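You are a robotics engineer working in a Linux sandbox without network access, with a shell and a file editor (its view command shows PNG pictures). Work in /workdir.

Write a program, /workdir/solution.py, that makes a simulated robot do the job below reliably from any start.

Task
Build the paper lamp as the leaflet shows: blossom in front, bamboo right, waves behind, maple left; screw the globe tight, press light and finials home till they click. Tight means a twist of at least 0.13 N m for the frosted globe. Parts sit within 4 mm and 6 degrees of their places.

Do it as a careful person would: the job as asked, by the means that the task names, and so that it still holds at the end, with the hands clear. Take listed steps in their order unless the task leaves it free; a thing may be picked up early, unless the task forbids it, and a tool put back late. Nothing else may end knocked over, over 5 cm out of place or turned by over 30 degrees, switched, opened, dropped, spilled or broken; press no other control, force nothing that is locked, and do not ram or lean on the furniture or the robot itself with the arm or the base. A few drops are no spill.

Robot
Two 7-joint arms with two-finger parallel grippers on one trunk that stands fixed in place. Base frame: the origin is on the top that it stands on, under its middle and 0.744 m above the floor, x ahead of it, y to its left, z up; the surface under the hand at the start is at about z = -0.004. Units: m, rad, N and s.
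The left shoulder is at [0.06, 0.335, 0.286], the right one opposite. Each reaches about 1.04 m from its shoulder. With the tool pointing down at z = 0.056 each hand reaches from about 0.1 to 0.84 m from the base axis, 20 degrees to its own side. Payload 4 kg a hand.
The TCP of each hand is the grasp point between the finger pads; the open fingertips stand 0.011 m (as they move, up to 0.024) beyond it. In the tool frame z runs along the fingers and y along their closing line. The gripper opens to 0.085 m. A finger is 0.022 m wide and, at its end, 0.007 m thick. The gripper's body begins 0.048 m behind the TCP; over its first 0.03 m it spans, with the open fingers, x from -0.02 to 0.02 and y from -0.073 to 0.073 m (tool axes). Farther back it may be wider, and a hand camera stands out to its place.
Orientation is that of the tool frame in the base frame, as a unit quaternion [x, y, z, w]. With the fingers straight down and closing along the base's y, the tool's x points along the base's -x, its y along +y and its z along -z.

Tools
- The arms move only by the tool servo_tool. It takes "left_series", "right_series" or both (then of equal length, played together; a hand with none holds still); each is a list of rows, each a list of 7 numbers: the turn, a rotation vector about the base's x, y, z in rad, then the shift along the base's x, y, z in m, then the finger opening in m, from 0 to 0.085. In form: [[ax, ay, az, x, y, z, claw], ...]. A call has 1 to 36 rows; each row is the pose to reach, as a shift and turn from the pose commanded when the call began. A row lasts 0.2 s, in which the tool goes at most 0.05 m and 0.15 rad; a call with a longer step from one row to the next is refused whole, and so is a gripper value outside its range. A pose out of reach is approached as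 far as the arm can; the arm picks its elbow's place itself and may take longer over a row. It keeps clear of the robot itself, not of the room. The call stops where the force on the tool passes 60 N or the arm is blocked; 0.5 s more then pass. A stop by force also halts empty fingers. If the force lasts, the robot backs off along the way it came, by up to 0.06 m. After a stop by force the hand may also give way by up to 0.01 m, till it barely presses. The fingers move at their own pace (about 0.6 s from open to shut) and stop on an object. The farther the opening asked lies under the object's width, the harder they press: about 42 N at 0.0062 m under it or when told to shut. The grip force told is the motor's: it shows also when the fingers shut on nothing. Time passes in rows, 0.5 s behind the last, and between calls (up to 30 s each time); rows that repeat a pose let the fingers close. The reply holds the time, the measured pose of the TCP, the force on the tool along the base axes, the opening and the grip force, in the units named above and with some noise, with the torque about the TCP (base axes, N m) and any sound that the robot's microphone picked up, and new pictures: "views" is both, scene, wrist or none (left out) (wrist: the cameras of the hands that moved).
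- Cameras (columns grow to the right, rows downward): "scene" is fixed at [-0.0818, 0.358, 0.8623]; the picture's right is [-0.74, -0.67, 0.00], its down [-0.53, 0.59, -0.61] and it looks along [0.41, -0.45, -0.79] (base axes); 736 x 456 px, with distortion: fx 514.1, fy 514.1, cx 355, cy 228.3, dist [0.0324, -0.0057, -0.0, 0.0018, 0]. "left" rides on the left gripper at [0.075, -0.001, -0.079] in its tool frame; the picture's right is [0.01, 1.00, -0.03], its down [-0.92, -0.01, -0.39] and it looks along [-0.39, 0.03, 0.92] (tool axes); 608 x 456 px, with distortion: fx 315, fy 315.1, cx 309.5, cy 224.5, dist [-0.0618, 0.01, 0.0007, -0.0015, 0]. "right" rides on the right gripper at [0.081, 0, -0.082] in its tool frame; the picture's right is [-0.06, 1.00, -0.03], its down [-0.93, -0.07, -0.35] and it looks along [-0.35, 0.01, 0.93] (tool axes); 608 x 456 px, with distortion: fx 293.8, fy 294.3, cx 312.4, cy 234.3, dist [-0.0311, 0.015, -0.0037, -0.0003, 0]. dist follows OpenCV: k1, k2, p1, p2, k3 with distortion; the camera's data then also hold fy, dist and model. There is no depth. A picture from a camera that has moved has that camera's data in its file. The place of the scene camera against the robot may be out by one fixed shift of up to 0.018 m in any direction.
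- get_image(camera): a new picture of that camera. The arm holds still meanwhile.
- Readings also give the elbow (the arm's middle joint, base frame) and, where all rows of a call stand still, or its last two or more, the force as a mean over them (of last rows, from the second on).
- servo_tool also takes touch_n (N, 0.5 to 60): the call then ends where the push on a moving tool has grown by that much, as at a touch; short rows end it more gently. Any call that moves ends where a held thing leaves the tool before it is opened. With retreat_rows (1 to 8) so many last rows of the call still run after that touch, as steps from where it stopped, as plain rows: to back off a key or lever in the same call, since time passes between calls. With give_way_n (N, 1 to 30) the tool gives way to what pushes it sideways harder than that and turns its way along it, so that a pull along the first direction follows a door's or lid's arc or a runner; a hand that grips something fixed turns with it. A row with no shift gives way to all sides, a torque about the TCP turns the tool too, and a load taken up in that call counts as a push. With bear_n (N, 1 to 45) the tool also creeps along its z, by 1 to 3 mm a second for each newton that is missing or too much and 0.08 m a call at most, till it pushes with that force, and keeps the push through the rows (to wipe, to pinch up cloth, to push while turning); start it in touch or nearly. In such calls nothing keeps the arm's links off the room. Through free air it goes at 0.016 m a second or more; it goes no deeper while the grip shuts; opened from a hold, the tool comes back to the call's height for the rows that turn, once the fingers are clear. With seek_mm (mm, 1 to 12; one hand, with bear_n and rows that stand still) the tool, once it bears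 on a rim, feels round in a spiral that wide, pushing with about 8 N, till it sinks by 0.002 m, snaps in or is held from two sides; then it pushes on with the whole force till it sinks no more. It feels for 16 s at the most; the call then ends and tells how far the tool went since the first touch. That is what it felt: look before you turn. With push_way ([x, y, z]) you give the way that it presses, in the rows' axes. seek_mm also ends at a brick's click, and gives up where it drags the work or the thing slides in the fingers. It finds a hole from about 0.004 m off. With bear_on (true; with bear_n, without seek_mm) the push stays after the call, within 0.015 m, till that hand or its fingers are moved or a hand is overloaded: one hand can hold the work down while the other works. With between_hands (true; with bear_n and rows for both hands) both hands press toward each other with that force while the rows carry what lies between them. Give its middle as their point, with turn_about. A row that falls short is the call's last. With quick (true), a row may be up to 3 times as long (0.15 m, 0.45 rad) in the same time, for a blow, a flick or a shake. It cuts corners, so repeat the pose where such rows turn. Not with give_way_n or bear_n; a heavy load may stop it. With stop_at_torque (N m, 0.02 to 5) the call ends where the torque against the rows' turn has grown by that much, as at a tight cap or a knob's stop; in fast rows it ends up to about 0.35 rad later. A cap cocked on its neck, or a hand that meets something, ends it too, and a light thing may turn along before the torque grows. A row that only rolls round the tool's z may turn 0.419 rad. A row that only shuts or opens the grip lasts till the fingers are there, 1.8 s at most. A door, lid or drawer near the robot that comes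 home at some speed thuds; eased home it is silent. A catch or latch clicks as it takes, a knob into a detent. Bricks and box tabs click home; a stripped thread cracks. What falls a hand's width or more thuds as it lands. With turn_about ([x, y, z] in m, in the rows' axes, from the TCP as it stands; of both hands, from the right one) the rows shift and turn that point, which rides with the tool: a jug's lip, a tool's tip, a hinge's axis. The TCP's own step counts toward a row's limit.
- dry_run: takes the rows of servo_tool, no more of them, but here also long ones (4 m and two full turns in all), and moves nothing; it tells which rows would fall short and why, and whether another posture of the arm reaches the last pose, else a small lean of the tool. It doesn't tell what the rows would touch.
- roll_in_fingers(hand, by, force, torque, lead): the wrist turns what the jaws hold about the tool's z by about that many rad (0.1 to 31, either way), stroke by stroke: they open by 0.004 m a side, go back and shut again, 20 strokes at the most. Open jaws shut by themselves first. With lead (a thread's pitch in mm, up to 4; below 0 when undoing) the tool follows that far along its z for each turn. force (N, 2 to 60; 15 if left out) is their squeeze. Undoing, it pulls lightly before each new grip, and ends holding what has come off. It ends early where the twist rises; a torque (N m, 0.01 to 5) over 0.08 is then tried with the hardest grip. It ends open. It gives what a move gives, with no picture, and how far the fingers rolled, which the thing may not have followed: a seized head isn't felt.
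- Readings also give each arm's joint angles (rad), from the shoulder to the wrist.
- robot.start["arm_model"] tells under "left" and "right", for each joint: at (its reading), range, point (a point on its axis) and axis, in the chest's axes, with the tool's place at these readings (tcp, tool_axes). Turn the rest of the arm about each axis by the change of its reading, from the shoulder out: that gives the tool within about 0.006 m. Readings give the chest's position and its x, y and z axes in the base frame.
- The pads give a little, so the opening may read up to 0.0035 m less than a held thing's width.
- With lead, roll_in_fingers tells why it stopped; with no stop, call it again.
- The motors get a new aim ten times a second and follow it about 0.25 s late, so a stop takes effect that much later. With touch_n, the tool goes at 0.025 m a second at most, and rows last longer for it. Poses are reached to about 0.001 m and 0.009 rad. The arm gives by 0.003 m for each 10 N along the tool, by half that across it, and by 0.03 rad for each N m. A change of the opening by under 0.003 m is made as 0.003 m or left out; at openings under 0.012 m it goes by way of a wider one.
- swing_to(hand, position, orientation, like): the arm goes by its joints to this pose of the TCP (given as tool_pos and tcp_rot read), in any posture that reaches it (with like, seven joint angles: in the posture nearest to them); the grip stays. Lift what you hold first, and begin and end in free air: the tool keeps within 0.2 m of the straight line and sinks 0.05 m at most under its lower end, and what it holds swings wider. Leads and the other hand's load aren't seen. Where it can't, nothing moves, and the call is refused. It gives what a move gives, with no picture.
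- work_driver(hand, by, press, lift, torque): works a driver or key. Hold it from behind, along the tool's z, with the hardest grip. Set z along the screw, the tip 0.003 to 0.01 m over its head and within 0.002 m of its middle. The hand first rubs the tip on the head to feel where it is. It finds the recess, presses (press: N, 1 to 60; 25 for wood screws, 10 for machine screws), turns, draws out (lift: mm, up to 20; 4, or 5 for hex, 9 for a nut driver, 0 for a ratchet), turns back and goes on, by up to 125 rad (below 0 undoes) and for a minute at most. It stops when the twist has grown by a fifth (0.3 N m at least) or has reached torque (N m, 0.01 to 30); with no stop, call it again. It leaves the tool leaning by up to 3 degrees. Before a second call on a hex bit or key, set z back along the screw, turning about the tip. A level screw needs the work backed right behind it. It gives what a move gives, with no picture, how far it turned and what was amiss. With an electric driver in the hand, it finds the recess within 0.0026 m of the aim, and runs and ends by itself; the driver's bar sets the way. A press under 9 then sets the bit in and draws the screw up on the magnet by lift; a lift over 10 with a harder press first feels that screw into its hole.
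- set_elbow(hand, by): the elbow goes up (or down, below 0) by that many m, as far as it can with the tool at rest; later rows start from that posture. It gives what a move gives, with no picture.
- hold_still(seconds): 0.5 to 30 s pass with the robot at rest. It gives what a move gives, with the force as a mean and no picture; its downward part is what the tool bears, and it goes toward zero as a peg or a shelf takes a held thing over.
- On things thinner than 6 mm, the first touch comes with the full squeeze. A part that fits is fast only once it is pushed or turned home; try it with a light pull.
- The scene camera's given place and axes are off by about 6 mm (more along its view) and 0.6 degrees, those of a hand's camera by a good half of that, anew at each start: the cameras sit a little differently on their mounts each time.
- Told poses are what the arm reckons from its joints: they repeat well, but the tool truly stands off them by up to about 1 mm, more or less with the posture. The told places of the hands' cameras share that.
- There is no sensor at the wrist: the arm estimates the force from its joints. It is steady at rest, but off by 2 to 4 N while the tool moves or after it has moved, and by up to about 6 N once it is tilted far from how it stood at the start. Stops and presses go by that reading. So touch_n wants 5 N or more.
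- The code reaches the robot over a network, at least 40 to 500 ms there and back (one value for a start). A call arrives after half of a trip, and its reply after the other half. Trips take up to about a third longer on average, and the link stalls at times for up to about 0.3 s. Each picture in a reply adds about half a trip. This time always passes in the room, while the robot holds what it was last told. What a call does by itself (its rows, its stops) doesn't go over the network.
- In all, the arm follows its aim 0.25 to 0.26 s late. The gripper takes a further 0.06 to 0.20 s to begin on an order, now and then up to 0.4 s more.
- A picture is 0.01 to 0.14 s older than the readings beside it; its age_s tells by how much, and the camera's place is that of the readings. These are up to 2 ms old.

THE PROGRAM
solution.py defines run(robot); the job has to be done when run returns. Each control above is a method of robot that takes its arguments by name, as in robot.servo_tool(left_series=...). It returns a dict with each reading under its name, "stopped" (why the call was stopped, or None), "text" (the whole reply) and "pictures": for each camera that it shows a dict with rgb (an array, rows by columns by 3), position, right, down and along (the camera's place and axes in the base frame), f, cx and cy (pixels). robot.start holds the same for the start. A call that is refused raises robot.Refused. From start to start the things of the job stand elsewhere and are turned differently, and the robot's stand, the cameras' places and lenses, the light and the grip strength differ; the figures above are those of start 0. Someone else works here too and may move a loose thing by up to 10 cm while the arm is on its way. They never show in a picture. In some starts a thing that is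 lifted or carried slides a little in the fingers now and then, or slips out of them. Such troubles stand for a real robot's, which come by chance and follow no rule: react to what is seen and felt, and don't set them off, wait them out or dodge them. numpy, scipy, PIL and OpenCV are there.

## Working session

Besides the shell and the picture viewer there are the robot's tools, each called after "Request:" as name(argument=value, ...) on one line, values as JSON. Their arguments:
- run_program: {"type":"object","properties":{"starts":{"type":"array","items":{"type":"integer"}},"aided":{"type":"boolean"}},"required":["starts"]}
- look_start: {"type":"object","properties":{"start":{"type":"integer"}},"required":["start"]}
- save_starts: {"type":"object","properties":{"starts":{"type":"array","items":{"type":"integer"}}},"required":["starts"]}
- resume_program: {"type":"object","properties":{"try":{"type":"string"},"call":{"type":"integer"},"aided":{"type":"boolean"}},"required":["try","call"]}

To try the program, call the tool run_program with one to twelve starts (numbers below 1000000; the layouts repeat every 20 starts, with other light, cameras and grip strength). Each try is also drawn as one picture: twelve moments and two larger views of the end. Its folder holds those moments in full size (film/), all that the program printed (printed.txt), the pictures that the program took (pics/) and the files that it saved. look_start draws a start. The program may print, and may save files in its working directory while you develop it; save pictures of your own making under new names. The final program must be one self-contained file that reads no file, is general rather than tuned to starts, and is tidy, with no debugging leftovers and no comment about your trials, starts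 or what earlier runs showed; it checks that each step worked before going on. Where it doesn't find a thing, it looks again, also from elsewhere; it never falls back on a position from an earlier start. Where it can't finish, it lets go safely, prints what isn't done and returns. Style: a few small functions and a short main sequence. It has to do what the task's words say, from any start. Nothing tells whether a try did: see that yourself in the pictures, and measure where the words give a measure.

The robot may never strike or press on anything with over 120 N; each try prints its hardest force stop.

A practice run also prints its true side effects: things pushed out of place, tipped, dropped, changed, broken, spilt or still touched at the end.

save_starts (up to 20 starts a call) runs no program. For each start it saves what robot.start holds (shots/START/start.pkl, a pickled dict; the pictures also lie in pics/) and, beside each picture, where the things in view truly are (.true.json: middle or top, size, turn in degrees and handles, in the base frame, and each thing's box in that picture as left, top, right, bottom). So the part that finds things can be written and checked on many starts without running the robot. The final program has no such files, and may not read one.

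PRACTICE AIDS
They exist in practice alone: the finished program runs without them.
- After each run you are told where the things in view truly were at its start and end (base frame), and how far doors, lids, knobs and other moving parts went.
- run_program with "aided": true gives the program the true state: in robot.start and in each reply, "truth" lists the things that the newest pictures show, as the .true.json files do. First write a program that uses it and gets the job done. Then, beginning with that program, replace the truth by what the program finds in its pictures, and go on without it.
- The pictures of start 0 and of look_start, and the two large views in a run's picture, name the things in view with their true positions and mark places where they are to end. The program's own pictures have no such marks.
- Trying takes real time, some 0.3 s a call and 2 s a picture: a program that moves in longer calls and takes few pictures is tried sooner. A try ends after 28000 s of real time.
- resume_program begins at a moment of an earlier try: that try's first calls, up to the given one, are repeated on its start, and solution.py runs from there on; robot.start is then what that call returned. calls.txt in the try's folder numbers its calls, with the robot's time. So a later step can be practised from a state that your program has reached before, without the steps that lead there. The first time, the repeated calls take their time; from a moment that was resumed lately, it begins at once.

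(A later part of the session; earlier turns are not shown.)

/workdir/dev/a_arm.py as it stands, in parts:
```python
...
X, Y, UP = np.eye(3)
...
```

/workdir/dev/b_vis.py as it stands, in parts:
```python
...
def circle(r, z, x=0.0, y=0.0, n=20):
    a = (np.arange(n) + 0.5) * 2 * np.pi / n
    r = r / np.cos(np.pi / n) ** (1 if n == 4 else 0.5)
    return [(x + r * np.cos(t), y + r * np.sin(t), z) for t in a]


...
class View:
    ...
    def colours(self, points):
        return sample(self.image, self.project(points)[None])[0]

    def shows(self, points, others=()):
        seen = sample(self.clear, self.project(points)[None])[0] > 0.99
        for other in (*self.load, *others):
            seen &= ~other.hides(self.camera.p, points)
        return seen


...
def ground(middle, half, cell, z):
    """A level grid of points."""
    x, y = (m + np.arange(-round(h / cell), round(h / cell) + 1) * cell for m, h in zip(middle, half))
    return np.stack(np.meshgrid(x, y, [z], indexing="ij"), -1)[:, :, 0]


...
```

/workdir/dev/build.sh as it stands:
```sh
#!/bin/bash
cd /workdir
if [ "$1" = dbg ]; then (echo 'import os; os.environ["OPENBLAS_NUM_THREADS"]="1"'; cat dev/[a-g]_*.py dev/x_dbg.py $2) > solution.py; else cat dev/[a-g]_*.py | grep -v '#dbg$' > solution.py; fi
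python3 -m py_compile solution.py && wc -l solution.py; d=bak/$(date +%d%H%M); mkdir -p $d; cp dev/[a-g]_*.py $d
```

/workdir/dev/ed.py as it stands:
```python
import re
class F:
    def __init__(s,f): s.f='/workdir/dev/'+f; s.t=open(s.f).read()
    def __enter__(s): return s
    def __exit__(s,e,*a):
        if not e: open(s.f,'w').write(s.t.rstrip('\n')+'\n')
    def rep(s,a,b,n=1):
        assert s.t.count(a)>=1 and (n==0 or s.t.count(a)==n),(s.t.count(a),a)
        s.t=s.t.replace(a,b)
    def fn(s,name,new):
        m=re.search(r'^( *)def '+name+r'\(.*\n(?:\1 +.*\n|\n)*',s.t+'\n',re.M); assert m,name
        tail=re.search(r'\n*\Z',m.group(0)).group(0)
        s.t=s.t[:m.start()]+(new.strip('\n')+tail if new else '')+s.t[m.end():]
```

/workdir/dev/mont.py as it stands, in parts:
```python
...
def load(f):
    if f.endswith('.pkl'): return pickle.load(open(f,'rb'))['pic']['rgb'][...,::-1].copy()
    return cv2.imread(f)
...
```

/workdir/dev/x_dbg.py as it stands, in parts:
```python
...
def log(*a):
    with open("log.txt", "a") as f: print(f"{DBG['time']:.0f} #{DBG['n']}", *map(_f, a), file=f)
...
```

```bash
cd /workdir/dev; python3 - <<'E'
from ed import F
with F('f_steps.py') as f:
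    f.fn('risen','''
def risen(before, after):
    """How far the holder round a held post's foot has risen from one view to the other."""
    def relief(view, points):
        tone, *around = np.log([view.colours(points + aside).sum(1) for aside in [0, *circle(0.004, 0, n=4)]])
        return tone - np.mean(around, 0)

    foot, heights = before.load[0].pose.p, np.arange(0, 0.027, 0.001)
    patch = ground(foot, (0.035, 0.035), 0.001, foot[2] + 0.018).reshape(-1, 3)
    patch = patch[np.all([view.shows(patch + aside) for view in (before, after) for aside in circle(0.006, 0, n=4)], 0)]
    if len(patch) < 100:
        return 0
    match = np.corrcoef([relief(before, patch)] + [relief(after, patch + UP * h) for h in heights])[0, 1:]
    log("  risen", match[::3], len(patch))  #dbg
    return heights[np.argmax(match - 10 * heights)]
''')
E
./build.sh dbg
```

```text
1673 solution.py
```

Request:
run_program(starts=[730,731,732,733,734,735,736,737,738,739,740,725], aided=true)

```text
start 730: the program ran to its end; ended at 1423 s after 680 calls; force stops 0; side effects: none; picture: runs/037_start730/film.png
truly, at the start (base frame, m): lamp base middle [0.295, -0.068, 0.015], turned -73.0 degrees; grooved post middle [0.412, 0.155, 0.098], turned 105.0 degrees; grooved post middle [0.428, 0.097, 0.098], turned 105.0 degrees; grooved post middle [0.334, 0.134, 0.098], turned 105.0 degrees; grooved post middle [0.349, 0.076, 0.098], turned 105.0 degrees; lacquered slat middle [0.325, -0.386, 0.023], turned 107.0 degrees; blossom panel middle [0.454, -0.347, 0.06], turned -73.0 degrees; lacquered slat middle [0.286, -0.258, 0.023], turned 107.0 degrees; bamboo panel middle [0.414, -0.219, 0.06], turned 107.0 degrees; lacquered slat middle [0.381, -0.369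, 0.023], turned -73.0 degrees; wave panel middle [0.542, -0.32, 0.06], turned -73.0 degrees; lacquered slat middle [0.343, -0.241, 0.023], turned 107.0 degrees; maple panel middle [0.503, -0.192, 0.06], turned -73.0 degrees; top frame middle [0.344, 0.248, 0.03], turned 105.0 degrees; battery light middle [0.216, 0.244, 0.025], turned 137.0 degrees; frosted globe middle [0.26, 0.171, 0.034], turned -77.0 degrees
truly, at the end (base frame, m): lamp base middle [0.295, -0.068, 0.015], turned -73.0 degrees; grooved post middle [0.26, -0.136, 0.103], turned 18.0 degrees; grooved post middle [0.228, -0.033, 0.103], turned -163.0 degrees; grooved post middle [0.363, -0.104, 0.103], turned 17.0 degrees; grooved post middle [0.331, 0.0, 0.103], turned 107.0 degrees; lacquered slat middle [0.244, -0.085, 0.049], turned -73.0 degrees; blossom panel middle [0.244, -0.085, 0.121], turned -73.0 degrees; lacquered slat middle [0.311, -0.12, 0.049], turned 17.0 degrees; bamboo panel middle [0.312, -0.12, 0.121], turned 17.0 degrees; wave panel middle [0.347, -0.052, 0.121], turned 107.0 degrees; lacquered slat middle [0.279, -0.017, 0.049], turned -163.0 degrees; maple panel middle [0.279, -0.016, 0.121], turned -162.0 degrees; top frame middle [0.295, -0.068, 0.201], turned 107.0 degrees; battery light middle [0.295, -0.068, 0.041], turned 168.0 degrees; frosted globe middle [0.295, -0.068, 0.088], turned -168.0 degrees; brass finial middle [0.331, 0.0, 0.197], turned -170.0 degrees

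start 731: the program ran to its end; ended at 2038 s after 779 calls; force stops 0; side effects: none; picture: runs/037_start731/film.png
truly, at the start (base frame, m): lamp base middle [0.258, -0.203, 0.011], turned -98.0 degrees; grooved post middle [0.444, 0.007, 0.084], turned 93.0 degrees; grooved post middle [0.447, -0.045, 0.084], turned 93.0 degrees; grooved post middle [0.349, -0.014, 0.084], turned 103.0 degrees; grooved post middle [0.376, -0.049, 0.084], turned 93.0 degrees; lacquered slat middle [0.24, -0.53, 0.018], turned 93.0 degrees; blossom panel middle [0.373, -0.522, 0.05], turned -89.0 degrees; lacquered slat middle [0.236, -0.423, 0.018], turned 88.0 degrees; bamboo panel middle [0.369, -0.404, 0.05], turned 91.0 degrees; lacquered slat middle [0.285, -0.536, 0.018], turned 78.0 degrees; wave panel middle [0.454, -0.52, 0.05], turned -89.0 degrees; lacquered slat middle [0.304, -0.406, 0.018], turned 91.0 degrees; maple panel middle [0.451, -0.402, 0.05], turned -89.0 degrees; top frame middle [0.402, 0.1, 0.024], turned 93.0 degrees; battery light middle [0.301, 0.112, 0.03], turned -88.0 degrees; frosted globe middle [0.298, 0.026, 0.018], turned -73.0 degrees
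truly, at the end (base frame, m): lamp base middle [0.259, -0.203, 0.011], turned -99.0 degrees; grooved post middle [0.204, -0.242, 0.088], turned 171.0 degrees; grooved post middle [0.22, -0.148, 0.088], turned 171.0 degrees; grooved post middle [0.314, -0.164, 0.088], turned -99.0 degrees; grooved post middle [0.298, -0.258, 0.088], turned -9.0 degrees; lacquered slat middle [0.212, -0.195, 0.04], turned -99.0 degrees; blossom panel middle [0.212, -0.195, 0.103], turned -99.0 degrees; lacquered slat middle [0.267, -0.156, 0.04], turned -10.0 degrees; bamboo panel middle [0.251, -0.25, 0.103], turned -9.0 degrees; wave panel middle [0.306, -0.211, 0.103], turned -99.0 degrees; maple panel middle [0.266, -0.156, 0.103], turned 170.0 degrees; top frame middle [0.259, -0.204, 0.174], turned 80.0 degrees; brass finial middle [0.298, -0.258, 0.171], turned -54.0 degrees; brass finial middle [0.314, -0.164, 0.171], turned 129.0 degrees; brass finial middle [0.394, -0.399, 0.012], turned -124.0 degrees; brass finial middle [0.068, -0.083, 0.007], turned -45.0 degrees
Stopped: the finial was not found. Not done: finial (2), finial (3)

start 732: the program ran to its end; ended at 1154 s after 596 calls; force stops 0; side effects: none; picture: runs/037_start732/film.png
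truly, at the start (base frame, m): lamp base middle [0.294, -0.076, 0.007], turned -74.0 degrees; grooved post middle [0.42, 0.142, 0.085], turned 104.0 degrees; grooved post middle [0.433, 0.088, 0.085], turned 104.0 degrees; grooved post middle [0.346, 0.124, 0.085], turned 104.0 degrees; grooved post middle [0.359, 0.07, 0.085], turned 104.0 degrees; lacquered slat middle [0.326, -0.403, 0.014], turned 109.0 degrees; blossom panel middle [0.445, -0.361, 0.049], turned -71.0 degrees; lacquered slat middle [0.284, -0.285, 0.014], turned 109.0 degrees; bamboo panel middle [0.403, -0.243, 0.049], turned -71.0 degrees; lacquered slat middle [0.378, -0.385, 0.014], turned 109.0 degrees; wave panel middle [0.526, -0.333, 0.049], turned -71.0 degrees; lacquered slat middle [0.337, -0.267, 0.014], turned 109.0 degrees; maple panel middle [0.483, -0.215, 0.049], turned 109.0 degrees; top frame middle [0.358, 0.231, 0.021], turned 104.0 degrees; battery light middle [0.25, 0.242, 0.027], turned -47.0 degrees; frosted globe middle [0.272, 0.181, 0.024], turned 114.0 degrees
truly, at the end (base frame, m): lamp base middle [0.294, -0.075, 0.007], turned -74.0 degrees; grooved post middle [0.259, -0.137, 0.089], turned 16.0 degrees; grooved post middle [0.232, -0.041, 0.089], turned 106.0 degrees; grooved post middle [0.356, -0.11, 0.089], turned -164.0 degrees; grooved post middle [0.328, -0.012, 0.089], turned -74.0 degrees; lacquered slat middle [0.245, -0.089, 0.038], turned -74.0 degrees; blossom panel middle [0.245, -0.089, 0.105], turned -75.0 degrees; lacquered slat middle [0.308, -0.124, 0.038], turned 16.0 degrees; bamboo panel middle [0.308, -0.123, 0.105], turned -164.0 degrees; lacquered slat middle [0.28, -0.026, 0.038], turned 16.0 degrees; wave panel middle [0.342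, -0.061, 0.105], turned -74.0 degrees; lacquered slat middle [0.342, -0.061, 0.038], turned 106.0 degrees; maple panel middle [0.28, -0.027, 0.105], turned 16.0 degrees; top frame middle [0.294, -0.075, 0.18], turned 107.0 degrees; battery light middle [0.294, -0.075, 0.031], turned -87.0 degrees; frosted globe middle [0.294, -0.075, 0.075], turned 64.0 degrees

start 733: the program ran to its end; ended at 1666 s after 677 calls; force stops 0; side effects: none; picture: runs/037_start733/film.png
truly, at the start (base frame, m): lamp base middle [0.264, 0.144, 0.013], turned -99.0 degrees; grooved post middle [0.494, 0.273, 0.093], turned 74.0 degrees; grooved post middle [0.478, 0.217, 0.093], turned 74.0 degrees; grooved post middle [0.418, 0.294, 0.093], turned 74.0 degrees; grooved post middle [0.403, 0.239, 0.093], turned 74.0 degrees; lacquered slat middle [0.2, -0.177, 0.02], turned 84.0 degrees; blossom panel middle [0.42, -0.199, 0.056], turned 84.0 degrees; lacquered slat middle [0.225, -0.047, 0.02], turned 86.0 degrees; bamboo panel middle [0.343, -0.061, 0.056], turned -96.0 degrees; lacquered slat middle [0.234, -0.179, 0.02], turned 78.0 degrees; wave panel middle [0.331, -0.19, 0.056], turned 84.0 degrees; lacquered slat middle [0.248, -0.062, 0.02], turned 91.0 degrees; maple panel middle [0.432, -0.07, 0.056], turned -96.0 degrees; top frame middle [0.476, 0.379, 0.027], turned 74.0 degrees; battery light middle [0.383, 0.44, 0.022], turned 20.0 degrees; frosted globe middle [0.353, 0.339, 0.021], turned -138.0 degrees
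truly, at the end (base frame, m): lamp base middle [0.264, 0.144, 0.013], turned -99.0 degrees; grooved post middle [0.221, 0.204, 0.098], turned 172.0 degrees; grooved post middle [0.204, 0.101, 0.098], turned 170.0 degrees; grooved post middle [0.324, 0.187, 0.098], turned 171.0 degrees; lacquered slat middle [0.256, 0.092, 0.045], turned -9.0 degrees; blossom panel middle [0.212, 0.153, 0.115], turned -100.0 degrees; lacquered slat middle [0.273, 0.196, 0.045], turned -9.0 degrees; bamboo panel middle [0.256, 0.092, 0.115], turned 171.0 degrees; lacquered slat middle [0.212, 0.152, 0.045], turned -99.0 degrees; maple panel middle [0.273, 0.196, 0.115], turned 171.0 degrees; top frame middle [0.264, 0.144, 0.193], turned 80.0 degrees; battery light middle [0.264, 0.144, 0.037], turned -3.0 degrees; frosted globe middle [0.264, 0.144, 0.083], turned 58.0 degrees; brass finial middle [0.307, 0.084, 0.189], turned 168.0 degrees; brass finial middle [0.324, 0.187, 0.189], turned -62.0 degrees; brass finial middle [0.204, 0.101, 0.189], turned -105.0 degrees

start 734: the program ran to its end; ended at 1763 s after 752 calls; force stops 0; side effects: none; picture: runs/037_start734/film.png
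truly, at the start (base frame, m): lamp base middle [0.316, 0.035, 0.007], turned -169.0 degrees; grooved post middle [0.418, 0.263, 0.083], turned 103.0 degrees; grooved post middle [0.431, 0.21, 0.083], turned 103.0 degrees; grooved post middle [0.346, 0.246, 0.083], turned 103.0 degrees; grooved post middle [0.333, 0.196, 0.083], turned 107.0 degrees; lacquered slat middle [0.295, -0.264, 0.014], turned 102.0 degrees; blossom panel middle [0.429, -0.24, 0.048], turned -80.0 degrees; lacquered slat middle [0.299, -0.125, 0.014], turned 105.0 degrees; bamboo panel middle [0.408, -0.12, 0.048], turned -80.0 degrees; lacquered slat middle [0.361, -0.252, 0.014], turned 100.0 degrees; wave panel middle [0.489, -0.106, 0.048], turned 100.0 degrees; lacquered slat middle [0.34, -0.132, 0.014], turned 100.0 degrees; maple panel middle [0.51, -0.226, 0.048], turned 100.0 degrees; top frame middle [0.357, 0.344, 0.021], turned 102.0 degrees; battery light middle [0.253, 0.345, 0.027], turned -41.0 degrees; frosted globe middle [0.26, 0.267, 0.015], turned 87.0 degrees
truly, at the end (base frame, m): lamp base middle [0.316, 0.035, 0.007], turned -169.0 degrees; grooved post middle [0.276, -0.022, 0.087], turned -169.0 degrees; grooved post middle [0.258, 0.075, 0.087], turned 11.0 degrees; grooved post middle [0.373, -0.004, 0.087], turned 11.0 degrees; grooved post middle [0.355, 0.093, 0.087], turned 10.0 degrees; blossom panel middle [0.268, 0.027, 0.103], turned -80.0 degrees; lacquered slat middle [0.268, 0.026, 0.038], turned 101.0 degrees; bamboo panel middle [0.325, -0.013, 0.103], turned -169.0 degrees; lacquered slat middle [0.307, 0.084, 0.038], turned 11.0 degrees; wave panel middle [0.364, 0.045, 0.103], turned 101.0 degrees; maple panel middle [0.307, 0.084,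 0.103], turned 11.0 degrees; top frame middle [0.315, 0.035, 0.177], turned 101.0 degrees; battery light middle [0.316, 0.035, 0.031], turned -67.0 degrees; frosted globe middle [0.316, 0.036, 0.074], turned -72.0 degrees; brass finial middle [0.373, -0.004, 0.173], turned -110.0 degrees; brass finial middle [0.258, 0.075, 0.173], turned -33.0 degrees

start 735: the program ran to its end; ended at 1614 s after 802 calls; force stops 0; side effects: none; picture: runs/037_start735/film.png
truly, at the start (base frame, m): lamp base middle [0.379, -0.113, 0.006], turned 77.0 degrees; grooved post middle [0.468, 0.108, 0.081], turned -83.0 degrees; grooved post middle [0.476, 0.055, 0.081], turned 98.0 degrees; grooved post middle [0.397, 0.097, 0.081], turned 98.0 degrees; grooved post middle [0.404, 0.045, 0.081], turned 98.0 degrees; lacquered slat middle [0.303, -0.436, 0.013], turned 97.0 degrees; blossom panel middle [0.422, -0.422, 0.046], turned -83.0 degrees; lacquered slat middle [0.304, -0.32, 0.013], turned 103.0 degrees; bamboo panel middle [0.504, -0.412, 0.046], turned -83.0 degrees; lacquered slat middle [0.342, -0.428, 0.013], turned 95.0 degrees; wave panel middle [0.409, -0.303, 0.046], turned -83.0 degrees; lacquered slat middle [0.342, -0.311, 0.013], turned 97.0 degrees; maple panel middle [0.49, -0.294, 0.046], turned -83.0 degrees; top frame middle [0.418, 0.198, 0.02], turned 98.0 degrees; battery light middle [0.308, 0.199, 0.015], turned -98.0 degrees; frosted globe middle [0.275, 0.099, 0.014], turned 129.0 degrees
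truly, at the end (base frame, m): lamp base middle [0.383, -0.11, 0.006], turned 74.0 degrees; grooved post middle [0.323, -0.143, 0.085], turned 164.0 degrees; grooved post middle [0.35, -0.051, 0.085], turned -106.0 degrees; grooved post middle [0.442, -0.077, 0.085], turned -106.0 degrees; grooved post middle [0.416, -0.17, 0.085], turned -16.0 degrees; lacquered slat middle [0.369, -0.156, 0.036], turned 164.0 degrees; blossom panel middle [0.336, -0.097, 0.1], turned -106.0 degrees; lacquered slat middle [0.336, -0.097, 0.036], turned 74.0 degrees; bamboo panel middle [0.369, -0.156, 0.1], turned 164.0 degrees; lacquered slat middle [0.429, -0.124, 0.036], turned -106.0 degrees; wave panel middle [0.429, -0.123, 0.1], turned -106.0 degrees; lacquered slat middle [0.396, -0.064, 0.036], turned 164.0 degrees; maple panel middle [0.482, -0.216, 0.049], turned -83.0 degrees; top frame middle [0.418, 0.198, 0.02], turned 98.0 degrees; battery light middle [0.383, -0.11, 0.029], turned -115.0 degrees; frosted globe middle [0.383, -0.11, 0.071], turned 105.0 degrees
Stopped: the panel caught on a post. Not done: panel (maple), frame (0), finial (0), finial (1), finial (2), finial (3)

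start 736: the program ran to its end; ended at 1398 s after 618 calls; force stops 0; side effects: none; picture: runs/037_start736/film.png
truly, at the start (base frame, m): lamp base middle [0.28, -0.068, 0.013], turned -83.0 degrees; grooved post middle [0.472, 0.144, 0.094], turned 96.0 degrees; grooved post middle [0.478, 0.087, 0.094], turned 96.0 degrees; grooved post middle [0.393, 0.136, 0.094], turned 96.0 degrees; grooved post middle [0.399, 0.078, 0.094], turned 96.0 degrees; lacquered slat middle [0.31, -0.382, 0.02], turned 98.0 degrees; blossom panel middle [0.424, -0.234, 0.057], turned 98.0 degrees; lacquered slat middle [0.274, -0.255, 0.02], turned 96.0 degrees; bamboo panel middle [0.499, -0.22, 0.057], turned 95.0 degrees; lacquered slat middle [0.367, -0.374, 0.02], turned 98.0 degrees; wave panel middle [0.53, -0.352, 0.057], turned -82.0 degrees; lacquered slat middle [0.331, -0.264, 0.02], turned 88.0 degrees; maple panel middle [0.442, -0.364, 0.057], turned 98.0 degrees; top frame middle [0.415, 0.243, 0.027], turned -79.0 degrees; battery light middle [0.249, 0.184, 0.022], turned 86.0 degrees; frosted globe middle [0.321, 0.207, 0.031], turned -1.0 degrees
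truly, at the end (base frame, m): lamp base middle [0.28, -0.068, 0.013], turned -83.0 degrees; grooved post middle [0.234, -0.127, 0.098], turned -173.0 degrees; grooved post middle [0.221, -0.021, 0.098], turned 7.0 degrees; grooved post middle [0.339, -0.114, 0.098], turned -173.0 degrees; lacquered slat middle [0.286, -0.12, 0.045], turned 7.0 degrees; blossom panel middle [0.227, -0.074, 0.116], turned 97.0 degrees; lacquered slat middle [0.332, -0.061, 0.045], turned -83.0 degrees; bamboo panel middle [0.287, -0.12, 0.116], turned -173.0 degrees; wave panel middle [0.333, -0.062, 0.116], turned -83.0 degrees; lacquered slat middle [0.227, -0.074, 0.045], turned 97.0 degrees; top frame middle [0.281, -0.068, 0.195], turned -83.0 degrees; battery light middle [0.28, -0.068, 0.038], turned 144.0 degrees; frosted globe middle [0.279, -0.068, 0.084], turned -5.0 degrees; brass finial middle [0.221, -0.021, 0.191], turned -62.0 degrees; brass finial middle [0.339, -0.114, 0.191], turned 159.0 degrees; brass finial middle [0.326, -0.009, 0.191], turned 150.0 degrees

start 737: the program ran to its end; ended at 1910 s after 843 calls; force stops 0; side effects: none; picture: runs/037_start737/film.png
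truly, at the start (base frame, m): lamp base middle [0.296, -0.082, 0.011], turned 16.0 degrees; grooved post middle [0.459, 0.14, 0.085], turned -76.0 degrees; grooved post middle [0.471, 0.088, 0.085], turned 103.0 degrees; grooved post middle [0.389, 0.124, 0.085], turned 103.0 degrees; grooved post middle [0.401, 0.072, 0.085], turned 103.0 degrees; lacquered slat middle [0.405, -0.414, 0.017], turned -64.0 degrees; blossom panel middle [0.513, -0.361, 0.051], turned -64.0 degrees; lacquered slat middle [0.353, -0.306, 0.017], turned 116.0 degrees; bamboo panel middle [0.461, -0.254, 0.051], turned -64.0 degrees; lacquered slat middle [0.453, -0.391, 0.017], turned -64.0 degrees; wave panel middle [0.586, -0.326, 0.051], turned 116.0 degrees; lacquered slat middle [0.415, -0.286, 0.017], turned 116.0 degrees; maple panel middle [0.535, -0.218, 0.051], turned -64.0 degrees; top frame middle [0.401, 0.219, 0.024], turned -167.0 degrees; battery light middle [0.237, 0.174, 0.019], turned -87.0 degrees; frosted globe middle [0.295, 0.118, 0.018], turned -87.0 degrees
truly, at the end (base frame, m): lamp base middle [0.294, -0.084, 0.011], turned 16.0 degrees; grooved post middle [0.261, -0.144, 0.089], turned -164.0 degrees; grooved post middle [0.234, -0.051, 0.089], turned -164.0 degrees; grooved post middle [0.354, -0.116, 0.089], turned 16.0 degrees; grooved post middle [0.326, -0.024, 0.089], turned 16.0 degrees; lacquered slat middle [0.308, -0.13, 0.04], turned -164.0 degrees; blossom panel middle [0.248, -0.097, 0.104], turned -74.0 degrees; lacquered slat middle [0.248, -0.097, 0.04], turned 107.0 degrees; bamboo panel middle [0.308, -0.13, 0.104], turned 17.0 degrees; lacquered slat middle [0.34, -0.07, 0.04], turned 106.0 degrees; wave panel middle [0.34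, -0.07, 0.104], turned 106.0 degrees; lacquered slat middle [0.28, -0.038, 0.04], turned 16.0 degrees; maple panel middle [0.28, -0.037, 0.104], turned -164.0 degrees; top frame middle [0.294, -0.084, 0.176], turned -74.0 degrees; brass finial middle [0.261, -0.144, 0.173], turned -95.0 degrees; brass finial middle [0.354, -0.116, 0.173], turned -25.0 degrees
Stopped: the finial was not found. Not done: finial (3)

start 738: the program ran to its end; ended at 1325 s after 682 calls; force stops 1, the hardest at 60 N; side effects: none; picture: runs/037_start738/film.png
truly, at the start (base frame, m): lamp base middle [0.333, -0.076, 0.014], turned -79.0 degrees; grooved post middle [0.472, 0.127, 0.091], turned 100.0 degrees; grooved post middle [0.481, 0.072, 0.091], turned 100.0 degrees; grooved post middle [0.397, 0.113, 0.091], turned 100.0 degrees; grooved post middle [0.407, 0.059, 0.091], turned 100.0 degrees; lacquered slat middle [0.345, -0.404, 0.021], turned 104.0 degrees; blossom panel middle [0.482, -0.372, 0.056], turned 100.0 degrees; lacquered slat middle [0.338, -0.27, 0.021], turned 100.0 degrees; bamboo panel middle [0.461, -0.249, 0.056], turned 100.0 degrees; lacquered slat middle [0.395, -0.371, 0.021], turned 98.0 degrees; wave panel middle [0.568, -0.358, 0.056], turned -80.0 degrees; lacquered slat middle [0.408, -0.256, 0.021], turned 107.0 degrees; maple panel middle [0.547, -0.234, 0.056], turned -80.0 degrees; top frame middle [0.413, 0.211, 0.028], turned 107.0 degrees; battery light middle [0.232, 0.215, 0.023], turned -95.0 degrees; frosted globe middle [0.307, 0.161, 0.021], turned 174.0 degrees
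truly, at the end (base frame, m): lamp base middle [0.332, -0.076, 0.014], turned -79.0 degrees; grooved post middle [0.292, -0.135, 0.095], turned 11.0 degrees; grooved post middle [0.273, -0.036, 0.095], turned 11.0 degrees; grooved post middle [0.391, -0.117, 0.095], turned 11.0 degrees; grooved post middle [0.372, -0.017, 0.095], turned -79.0 degrees; lacquered slat middle [0.342, -0.126, 0.045], turned 11.0 degrees; blossom panel middle [0.283, -0.086, 0.112], turned 101.0 degrees; lacquered slat middle [0.283, -0.086, 0.045], turned 101.0 degrees; bamboo panel middle [0.342, -0.126, 0.112], turned 11.0 degrees; lacquered slat middle [0.382, -0.067, 0.045], turned 101.0 degrees; wave panel middle [0.382, -0.067, 0.112], turned 101.0 degrees; lacquered slat middle [0.323, -0.027, 0.045], turned 11.0 degrees; maple panel middle [0.323, -0.027, 0.112], turned -170.0 degrees; top frame middle [0.332, -0.076, 0.187], turned -79.0 degrees; battery light middle [0.332, -0.076, 0.037], turned -114.0 degrees; frosted globe middle [0.332, -0.076, 0.082], turned 125.0 degrees

start 739: the program ran to its end; ended at 1479 s after 734 calls; force stops 0; side effects: none; picture: runs/037_start739/film.png
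truly, at the start (base frame, m): lamp base middle [0.29, -0.029, 0.007], turned -80.0 degrees; grooved post middle [0.432, 0.203, 0.08], turned 105.0 degrees; grooved post middle [0.445, 0.153, 0.08], turned 105.0 degrees; grooved post middle [0.337, 0.187, 0.08], turned 106.0 degrees; grooved post middle [0.377, 0.135, 0.08], turned 105.0 degrees; lacquered slat middle [0.308, -0.333, 0.014], turned 97.0 degrees; blossom panel middle [0.425, -0.318, 0.047], turned -83.0 degrees; lacquered slat middle [0.274, -0.21, 0.014], turned 90.0 degrees; bamboo panel middle [0.503, -0.308, 0.047], turned 97.0 degrees; lacquered slat middle [0.34, -0.318, 0.014], turned 107.0 degrees; wave panel middle [0.489, -0.192, 0.047], turned -83.0 degrees; lacquered slat middle [0.344, -0.211, 0.014], turned 97.0 degrees; maple panel middle [0.409, -0.202, 0.047], turned -83.0 degrees; top frame middle [0.373, 0.285, 0.021], turned 105.0 degrees; battery light middle [0.279, 0.226, 0.016], turned -23.0 degrees; frosted globe middle [0.296, 0.137, 0.014], turned 36.0 degrees
truly, at the end (base frame, m): lamp base middle [0.29, -0.029, 0.007], turned -80.0 degrees; grooved post middle [0.252, -0.083, 0.084], turned 10.0 degrees; grooved post middle [0.236, 0.009, 0.084], turned -170.0 degrees; grooved post middle [0.345, -0.067, 0.084], turned -170.0 degrees; grooved post middle [0.328, 0.026, 0.084], turned 100.0 degrees; lacquered slat middle [0.282, 0.018, 0.037], turned -169.0 degrees; blossom panel middle [0.244, -0.037, 0.099], turned -80.0 degrees; lacquered slat middle [0.299, -0.075, 0.037], turned 10.0 degrees; bamboo panel middle [0.299, -0.075, 0.099], turned 10.0 degrees; wave panel middle [0.337, -0.02, 0.099], turned -80.0 degrees; lacquered slat middle [0.244, -0.037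, 0.037], turned -80.0 degrees; maple panel middle [0.283, 0.018, 0.099], turned -169.0 degrees; top frame middle [0.291, -0.029, 0.17], turned -80.0 degrees; battery light middle [0.29, -0.029, 0.03], turned -124.0 degrees; frosted globe middle [0.29, -0.029, 0.071], turned 69.0 degrees; brass finial middle [0.236, 0.009, 0.166], turned 140.0 degrees

start 740: the program ran to its end; ended at 1238 s after 638 calls; force stops 0; side effects: none; picture: runs/037_start740/film.png
truly, at the start (base frame, m): lamp base middle [0.282, -0.053, 0.011], turned -92.0 degrees; grooved post middle [0.405, 0.183, 0.087], turned 103.0 degrees; grooved post middle [0.417, 0.13, 0.087], turned 103.0 degrees; grooved post middle [0.333, 0.167, 0.087], turned 103.0 degrees; grooved post middle [0.32, 0.102, 0.087], turned 123.0 degrees; lacquered slat middle [0.317, -0.378, 0.018], turned 101.0 degrees; blossom panel middle [0.438, -0.355, 0.052], turned -79.0 degrees; lacquered slat middle [0.294, -0.257, 0.018], turned 101.0 degrees; bamboo panel middle [0.414, -0.234, 0.052], turned 101.0 degrees; lacquered slat middle [0.358, -0.386, 0.018], turned 97.0 degrees; wave panel middle [0.521, -0.339, 0.052], turned -79.0 degrees; lacquered slat middle [0.347, -0.247, 0.018], turned -79.0 degrees; maple panel middle [0.497, -0.218, 0.052], turned 101.0 degrees; top frame middle [0.346, 0.271, 0.025], turned 103.0 degrees; battery light middle [0.261, 0.221, 0.03], turned 89.0 degrees; frosted globe middle [0.248, 0.271, 0.028], turned 165.0 degrees
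truly, at the end (base frame, m): lamp base middle [0.282, -0.054, 0.011], turned -92.0 degrees; grooved post middle [0.231, -0.101, 0.091], turned -2.0 degrees; grooved post middle [0.235, -0.002, 0.091], turned -92.0 degrees; grooved post middle [0.33, -0.105, 0.091], turned -2.0 degrees; grooved post middle [0.334, -0.006, 0.091], turned -92.0 degrees; lacquered slat middle [0.281, -0.103, 0.042], turned 178.0 degrees; blossom panel middle [0.233, -0.051, 0.108], turned -92.0 degrees; lacquered slat middle [0.284, -0.004, 0.042], turned -2.0 degrees; bamboo panel middle [0.281, -0.103, 0.108], turned -2.0 degrees; lacquered slat middle [0.233, -0.052, 0.042], turned 88.0 degrees; wave panel middle [0.332, -0.055, 0.108], turned -92.0 degrees; lacquered slat middle [0.332, -0.056, 0.042], turned -92.0 degrees; maple panel middle [0.285, -0.004, 0.108], turned -2.0 degrees; top frame middle [0.282, -0.053, 0.181], turned 87.0 degrees; frosted globe middle [0.282, -0.054, 0.078], turned 16.0 degrees; brass finial middle [0.235, -0.002, 0.178], turned 39.0 degrees

start 725: the program ran to its end; ended at 1226 s after 622 calls; force stops 0; side effects: none; picture: runs/037_start725/film.png
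truly, at the start (base frame, m): lamp base middle [0.344, -0.097, 0.01], turned -88.0 degrees; grooved post middle [0.44, 0.127, 0.087], turned 100.0 degrees; grooved post middle [0.421, 0.071, 0.087], turned 85.0 degrees; grooved post middle [0.367, 0.114, 0.087], turned 100.0 degrees; grooved post middle [0.376, 0.06, 0.087], turned -169.0 degrees; lacquered slat middle [0.335, -0.405, 0.017], turned 105.0 degrees; blossom panel middle [0.455, -0.372, 0.052], turned -75.0 degrees; lacquered slat middle [0.302, -0.286, 0.017], turned 105.0 degrees; bamboo panel middle [0.535, -0.35, 0.052], turned 105.0 degrees; lacquered slat middle [0.369, -0.397, 0.017], turned 98.0 degrees; wave panel middle [0.421, -0.253, 0.052], turned 105.0 degrees; lacquered slat middle [0.333, -0.271, 0.017], turned 100.0 degrees; maple panel middle [0.503, -0.231, 0.052], turned 105.0 degrees; top frame middle [0.385, 0.218, 0.024], turned -170.0 degrees; battery light middle [0.279, 0.218, 0.03], turned -43.0 degrees; frosted globe middle [0.319, 0.077, 0.018], turned 44.0 degrees
truly, at the end (base frame, m): lamp base middle [0.344, -0.096, 0.01], turned -88.0 degrees; grooved post middle [0.296, -0.147, 0.091], turned -179.0 degrees; grooved post middle [0.293, -0.048, 0.091], turned 2.0 degrees; grooved post middle [0.395, -0.145, 0.091], turned -179.0 degrees; grooved post middle [0.392, -0.045, 0.091], turned 1.0 degrees; lacquered slat middle [0.295, -0.097, 0.041], turned 91.0 degrees; blossom panel middle [0.294, -0.097, 0.108], turned -89.0 degrees; lacquered slat middle [0.343, -0.047, 0.041], turned 2.0 degrees; bamboo panel middle [0.346, -0.146, 0.108], turned 1.0 degrees; lacquered slat middle [0.346, -0.146, 0.041], turned 1.0 degrees; wave panel middle [0.394, -0.095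, 0.108], turned 91.0 degrees; lacquered slat middle [0.394, -0.095, 0.041], turned 92.0 degrees; maple panel middle [0.343, -0.046, 0.108], turned 1.0 degrees; top frame middle [0.344, -0.097, 0.182], turned -88.0 degrees; frosted globe middle [0.344, -0.096, 0.077], turned -102.0 degrees; brass finial middle [0.293, -0.048, 0.178], turned -26.0 degrees
```

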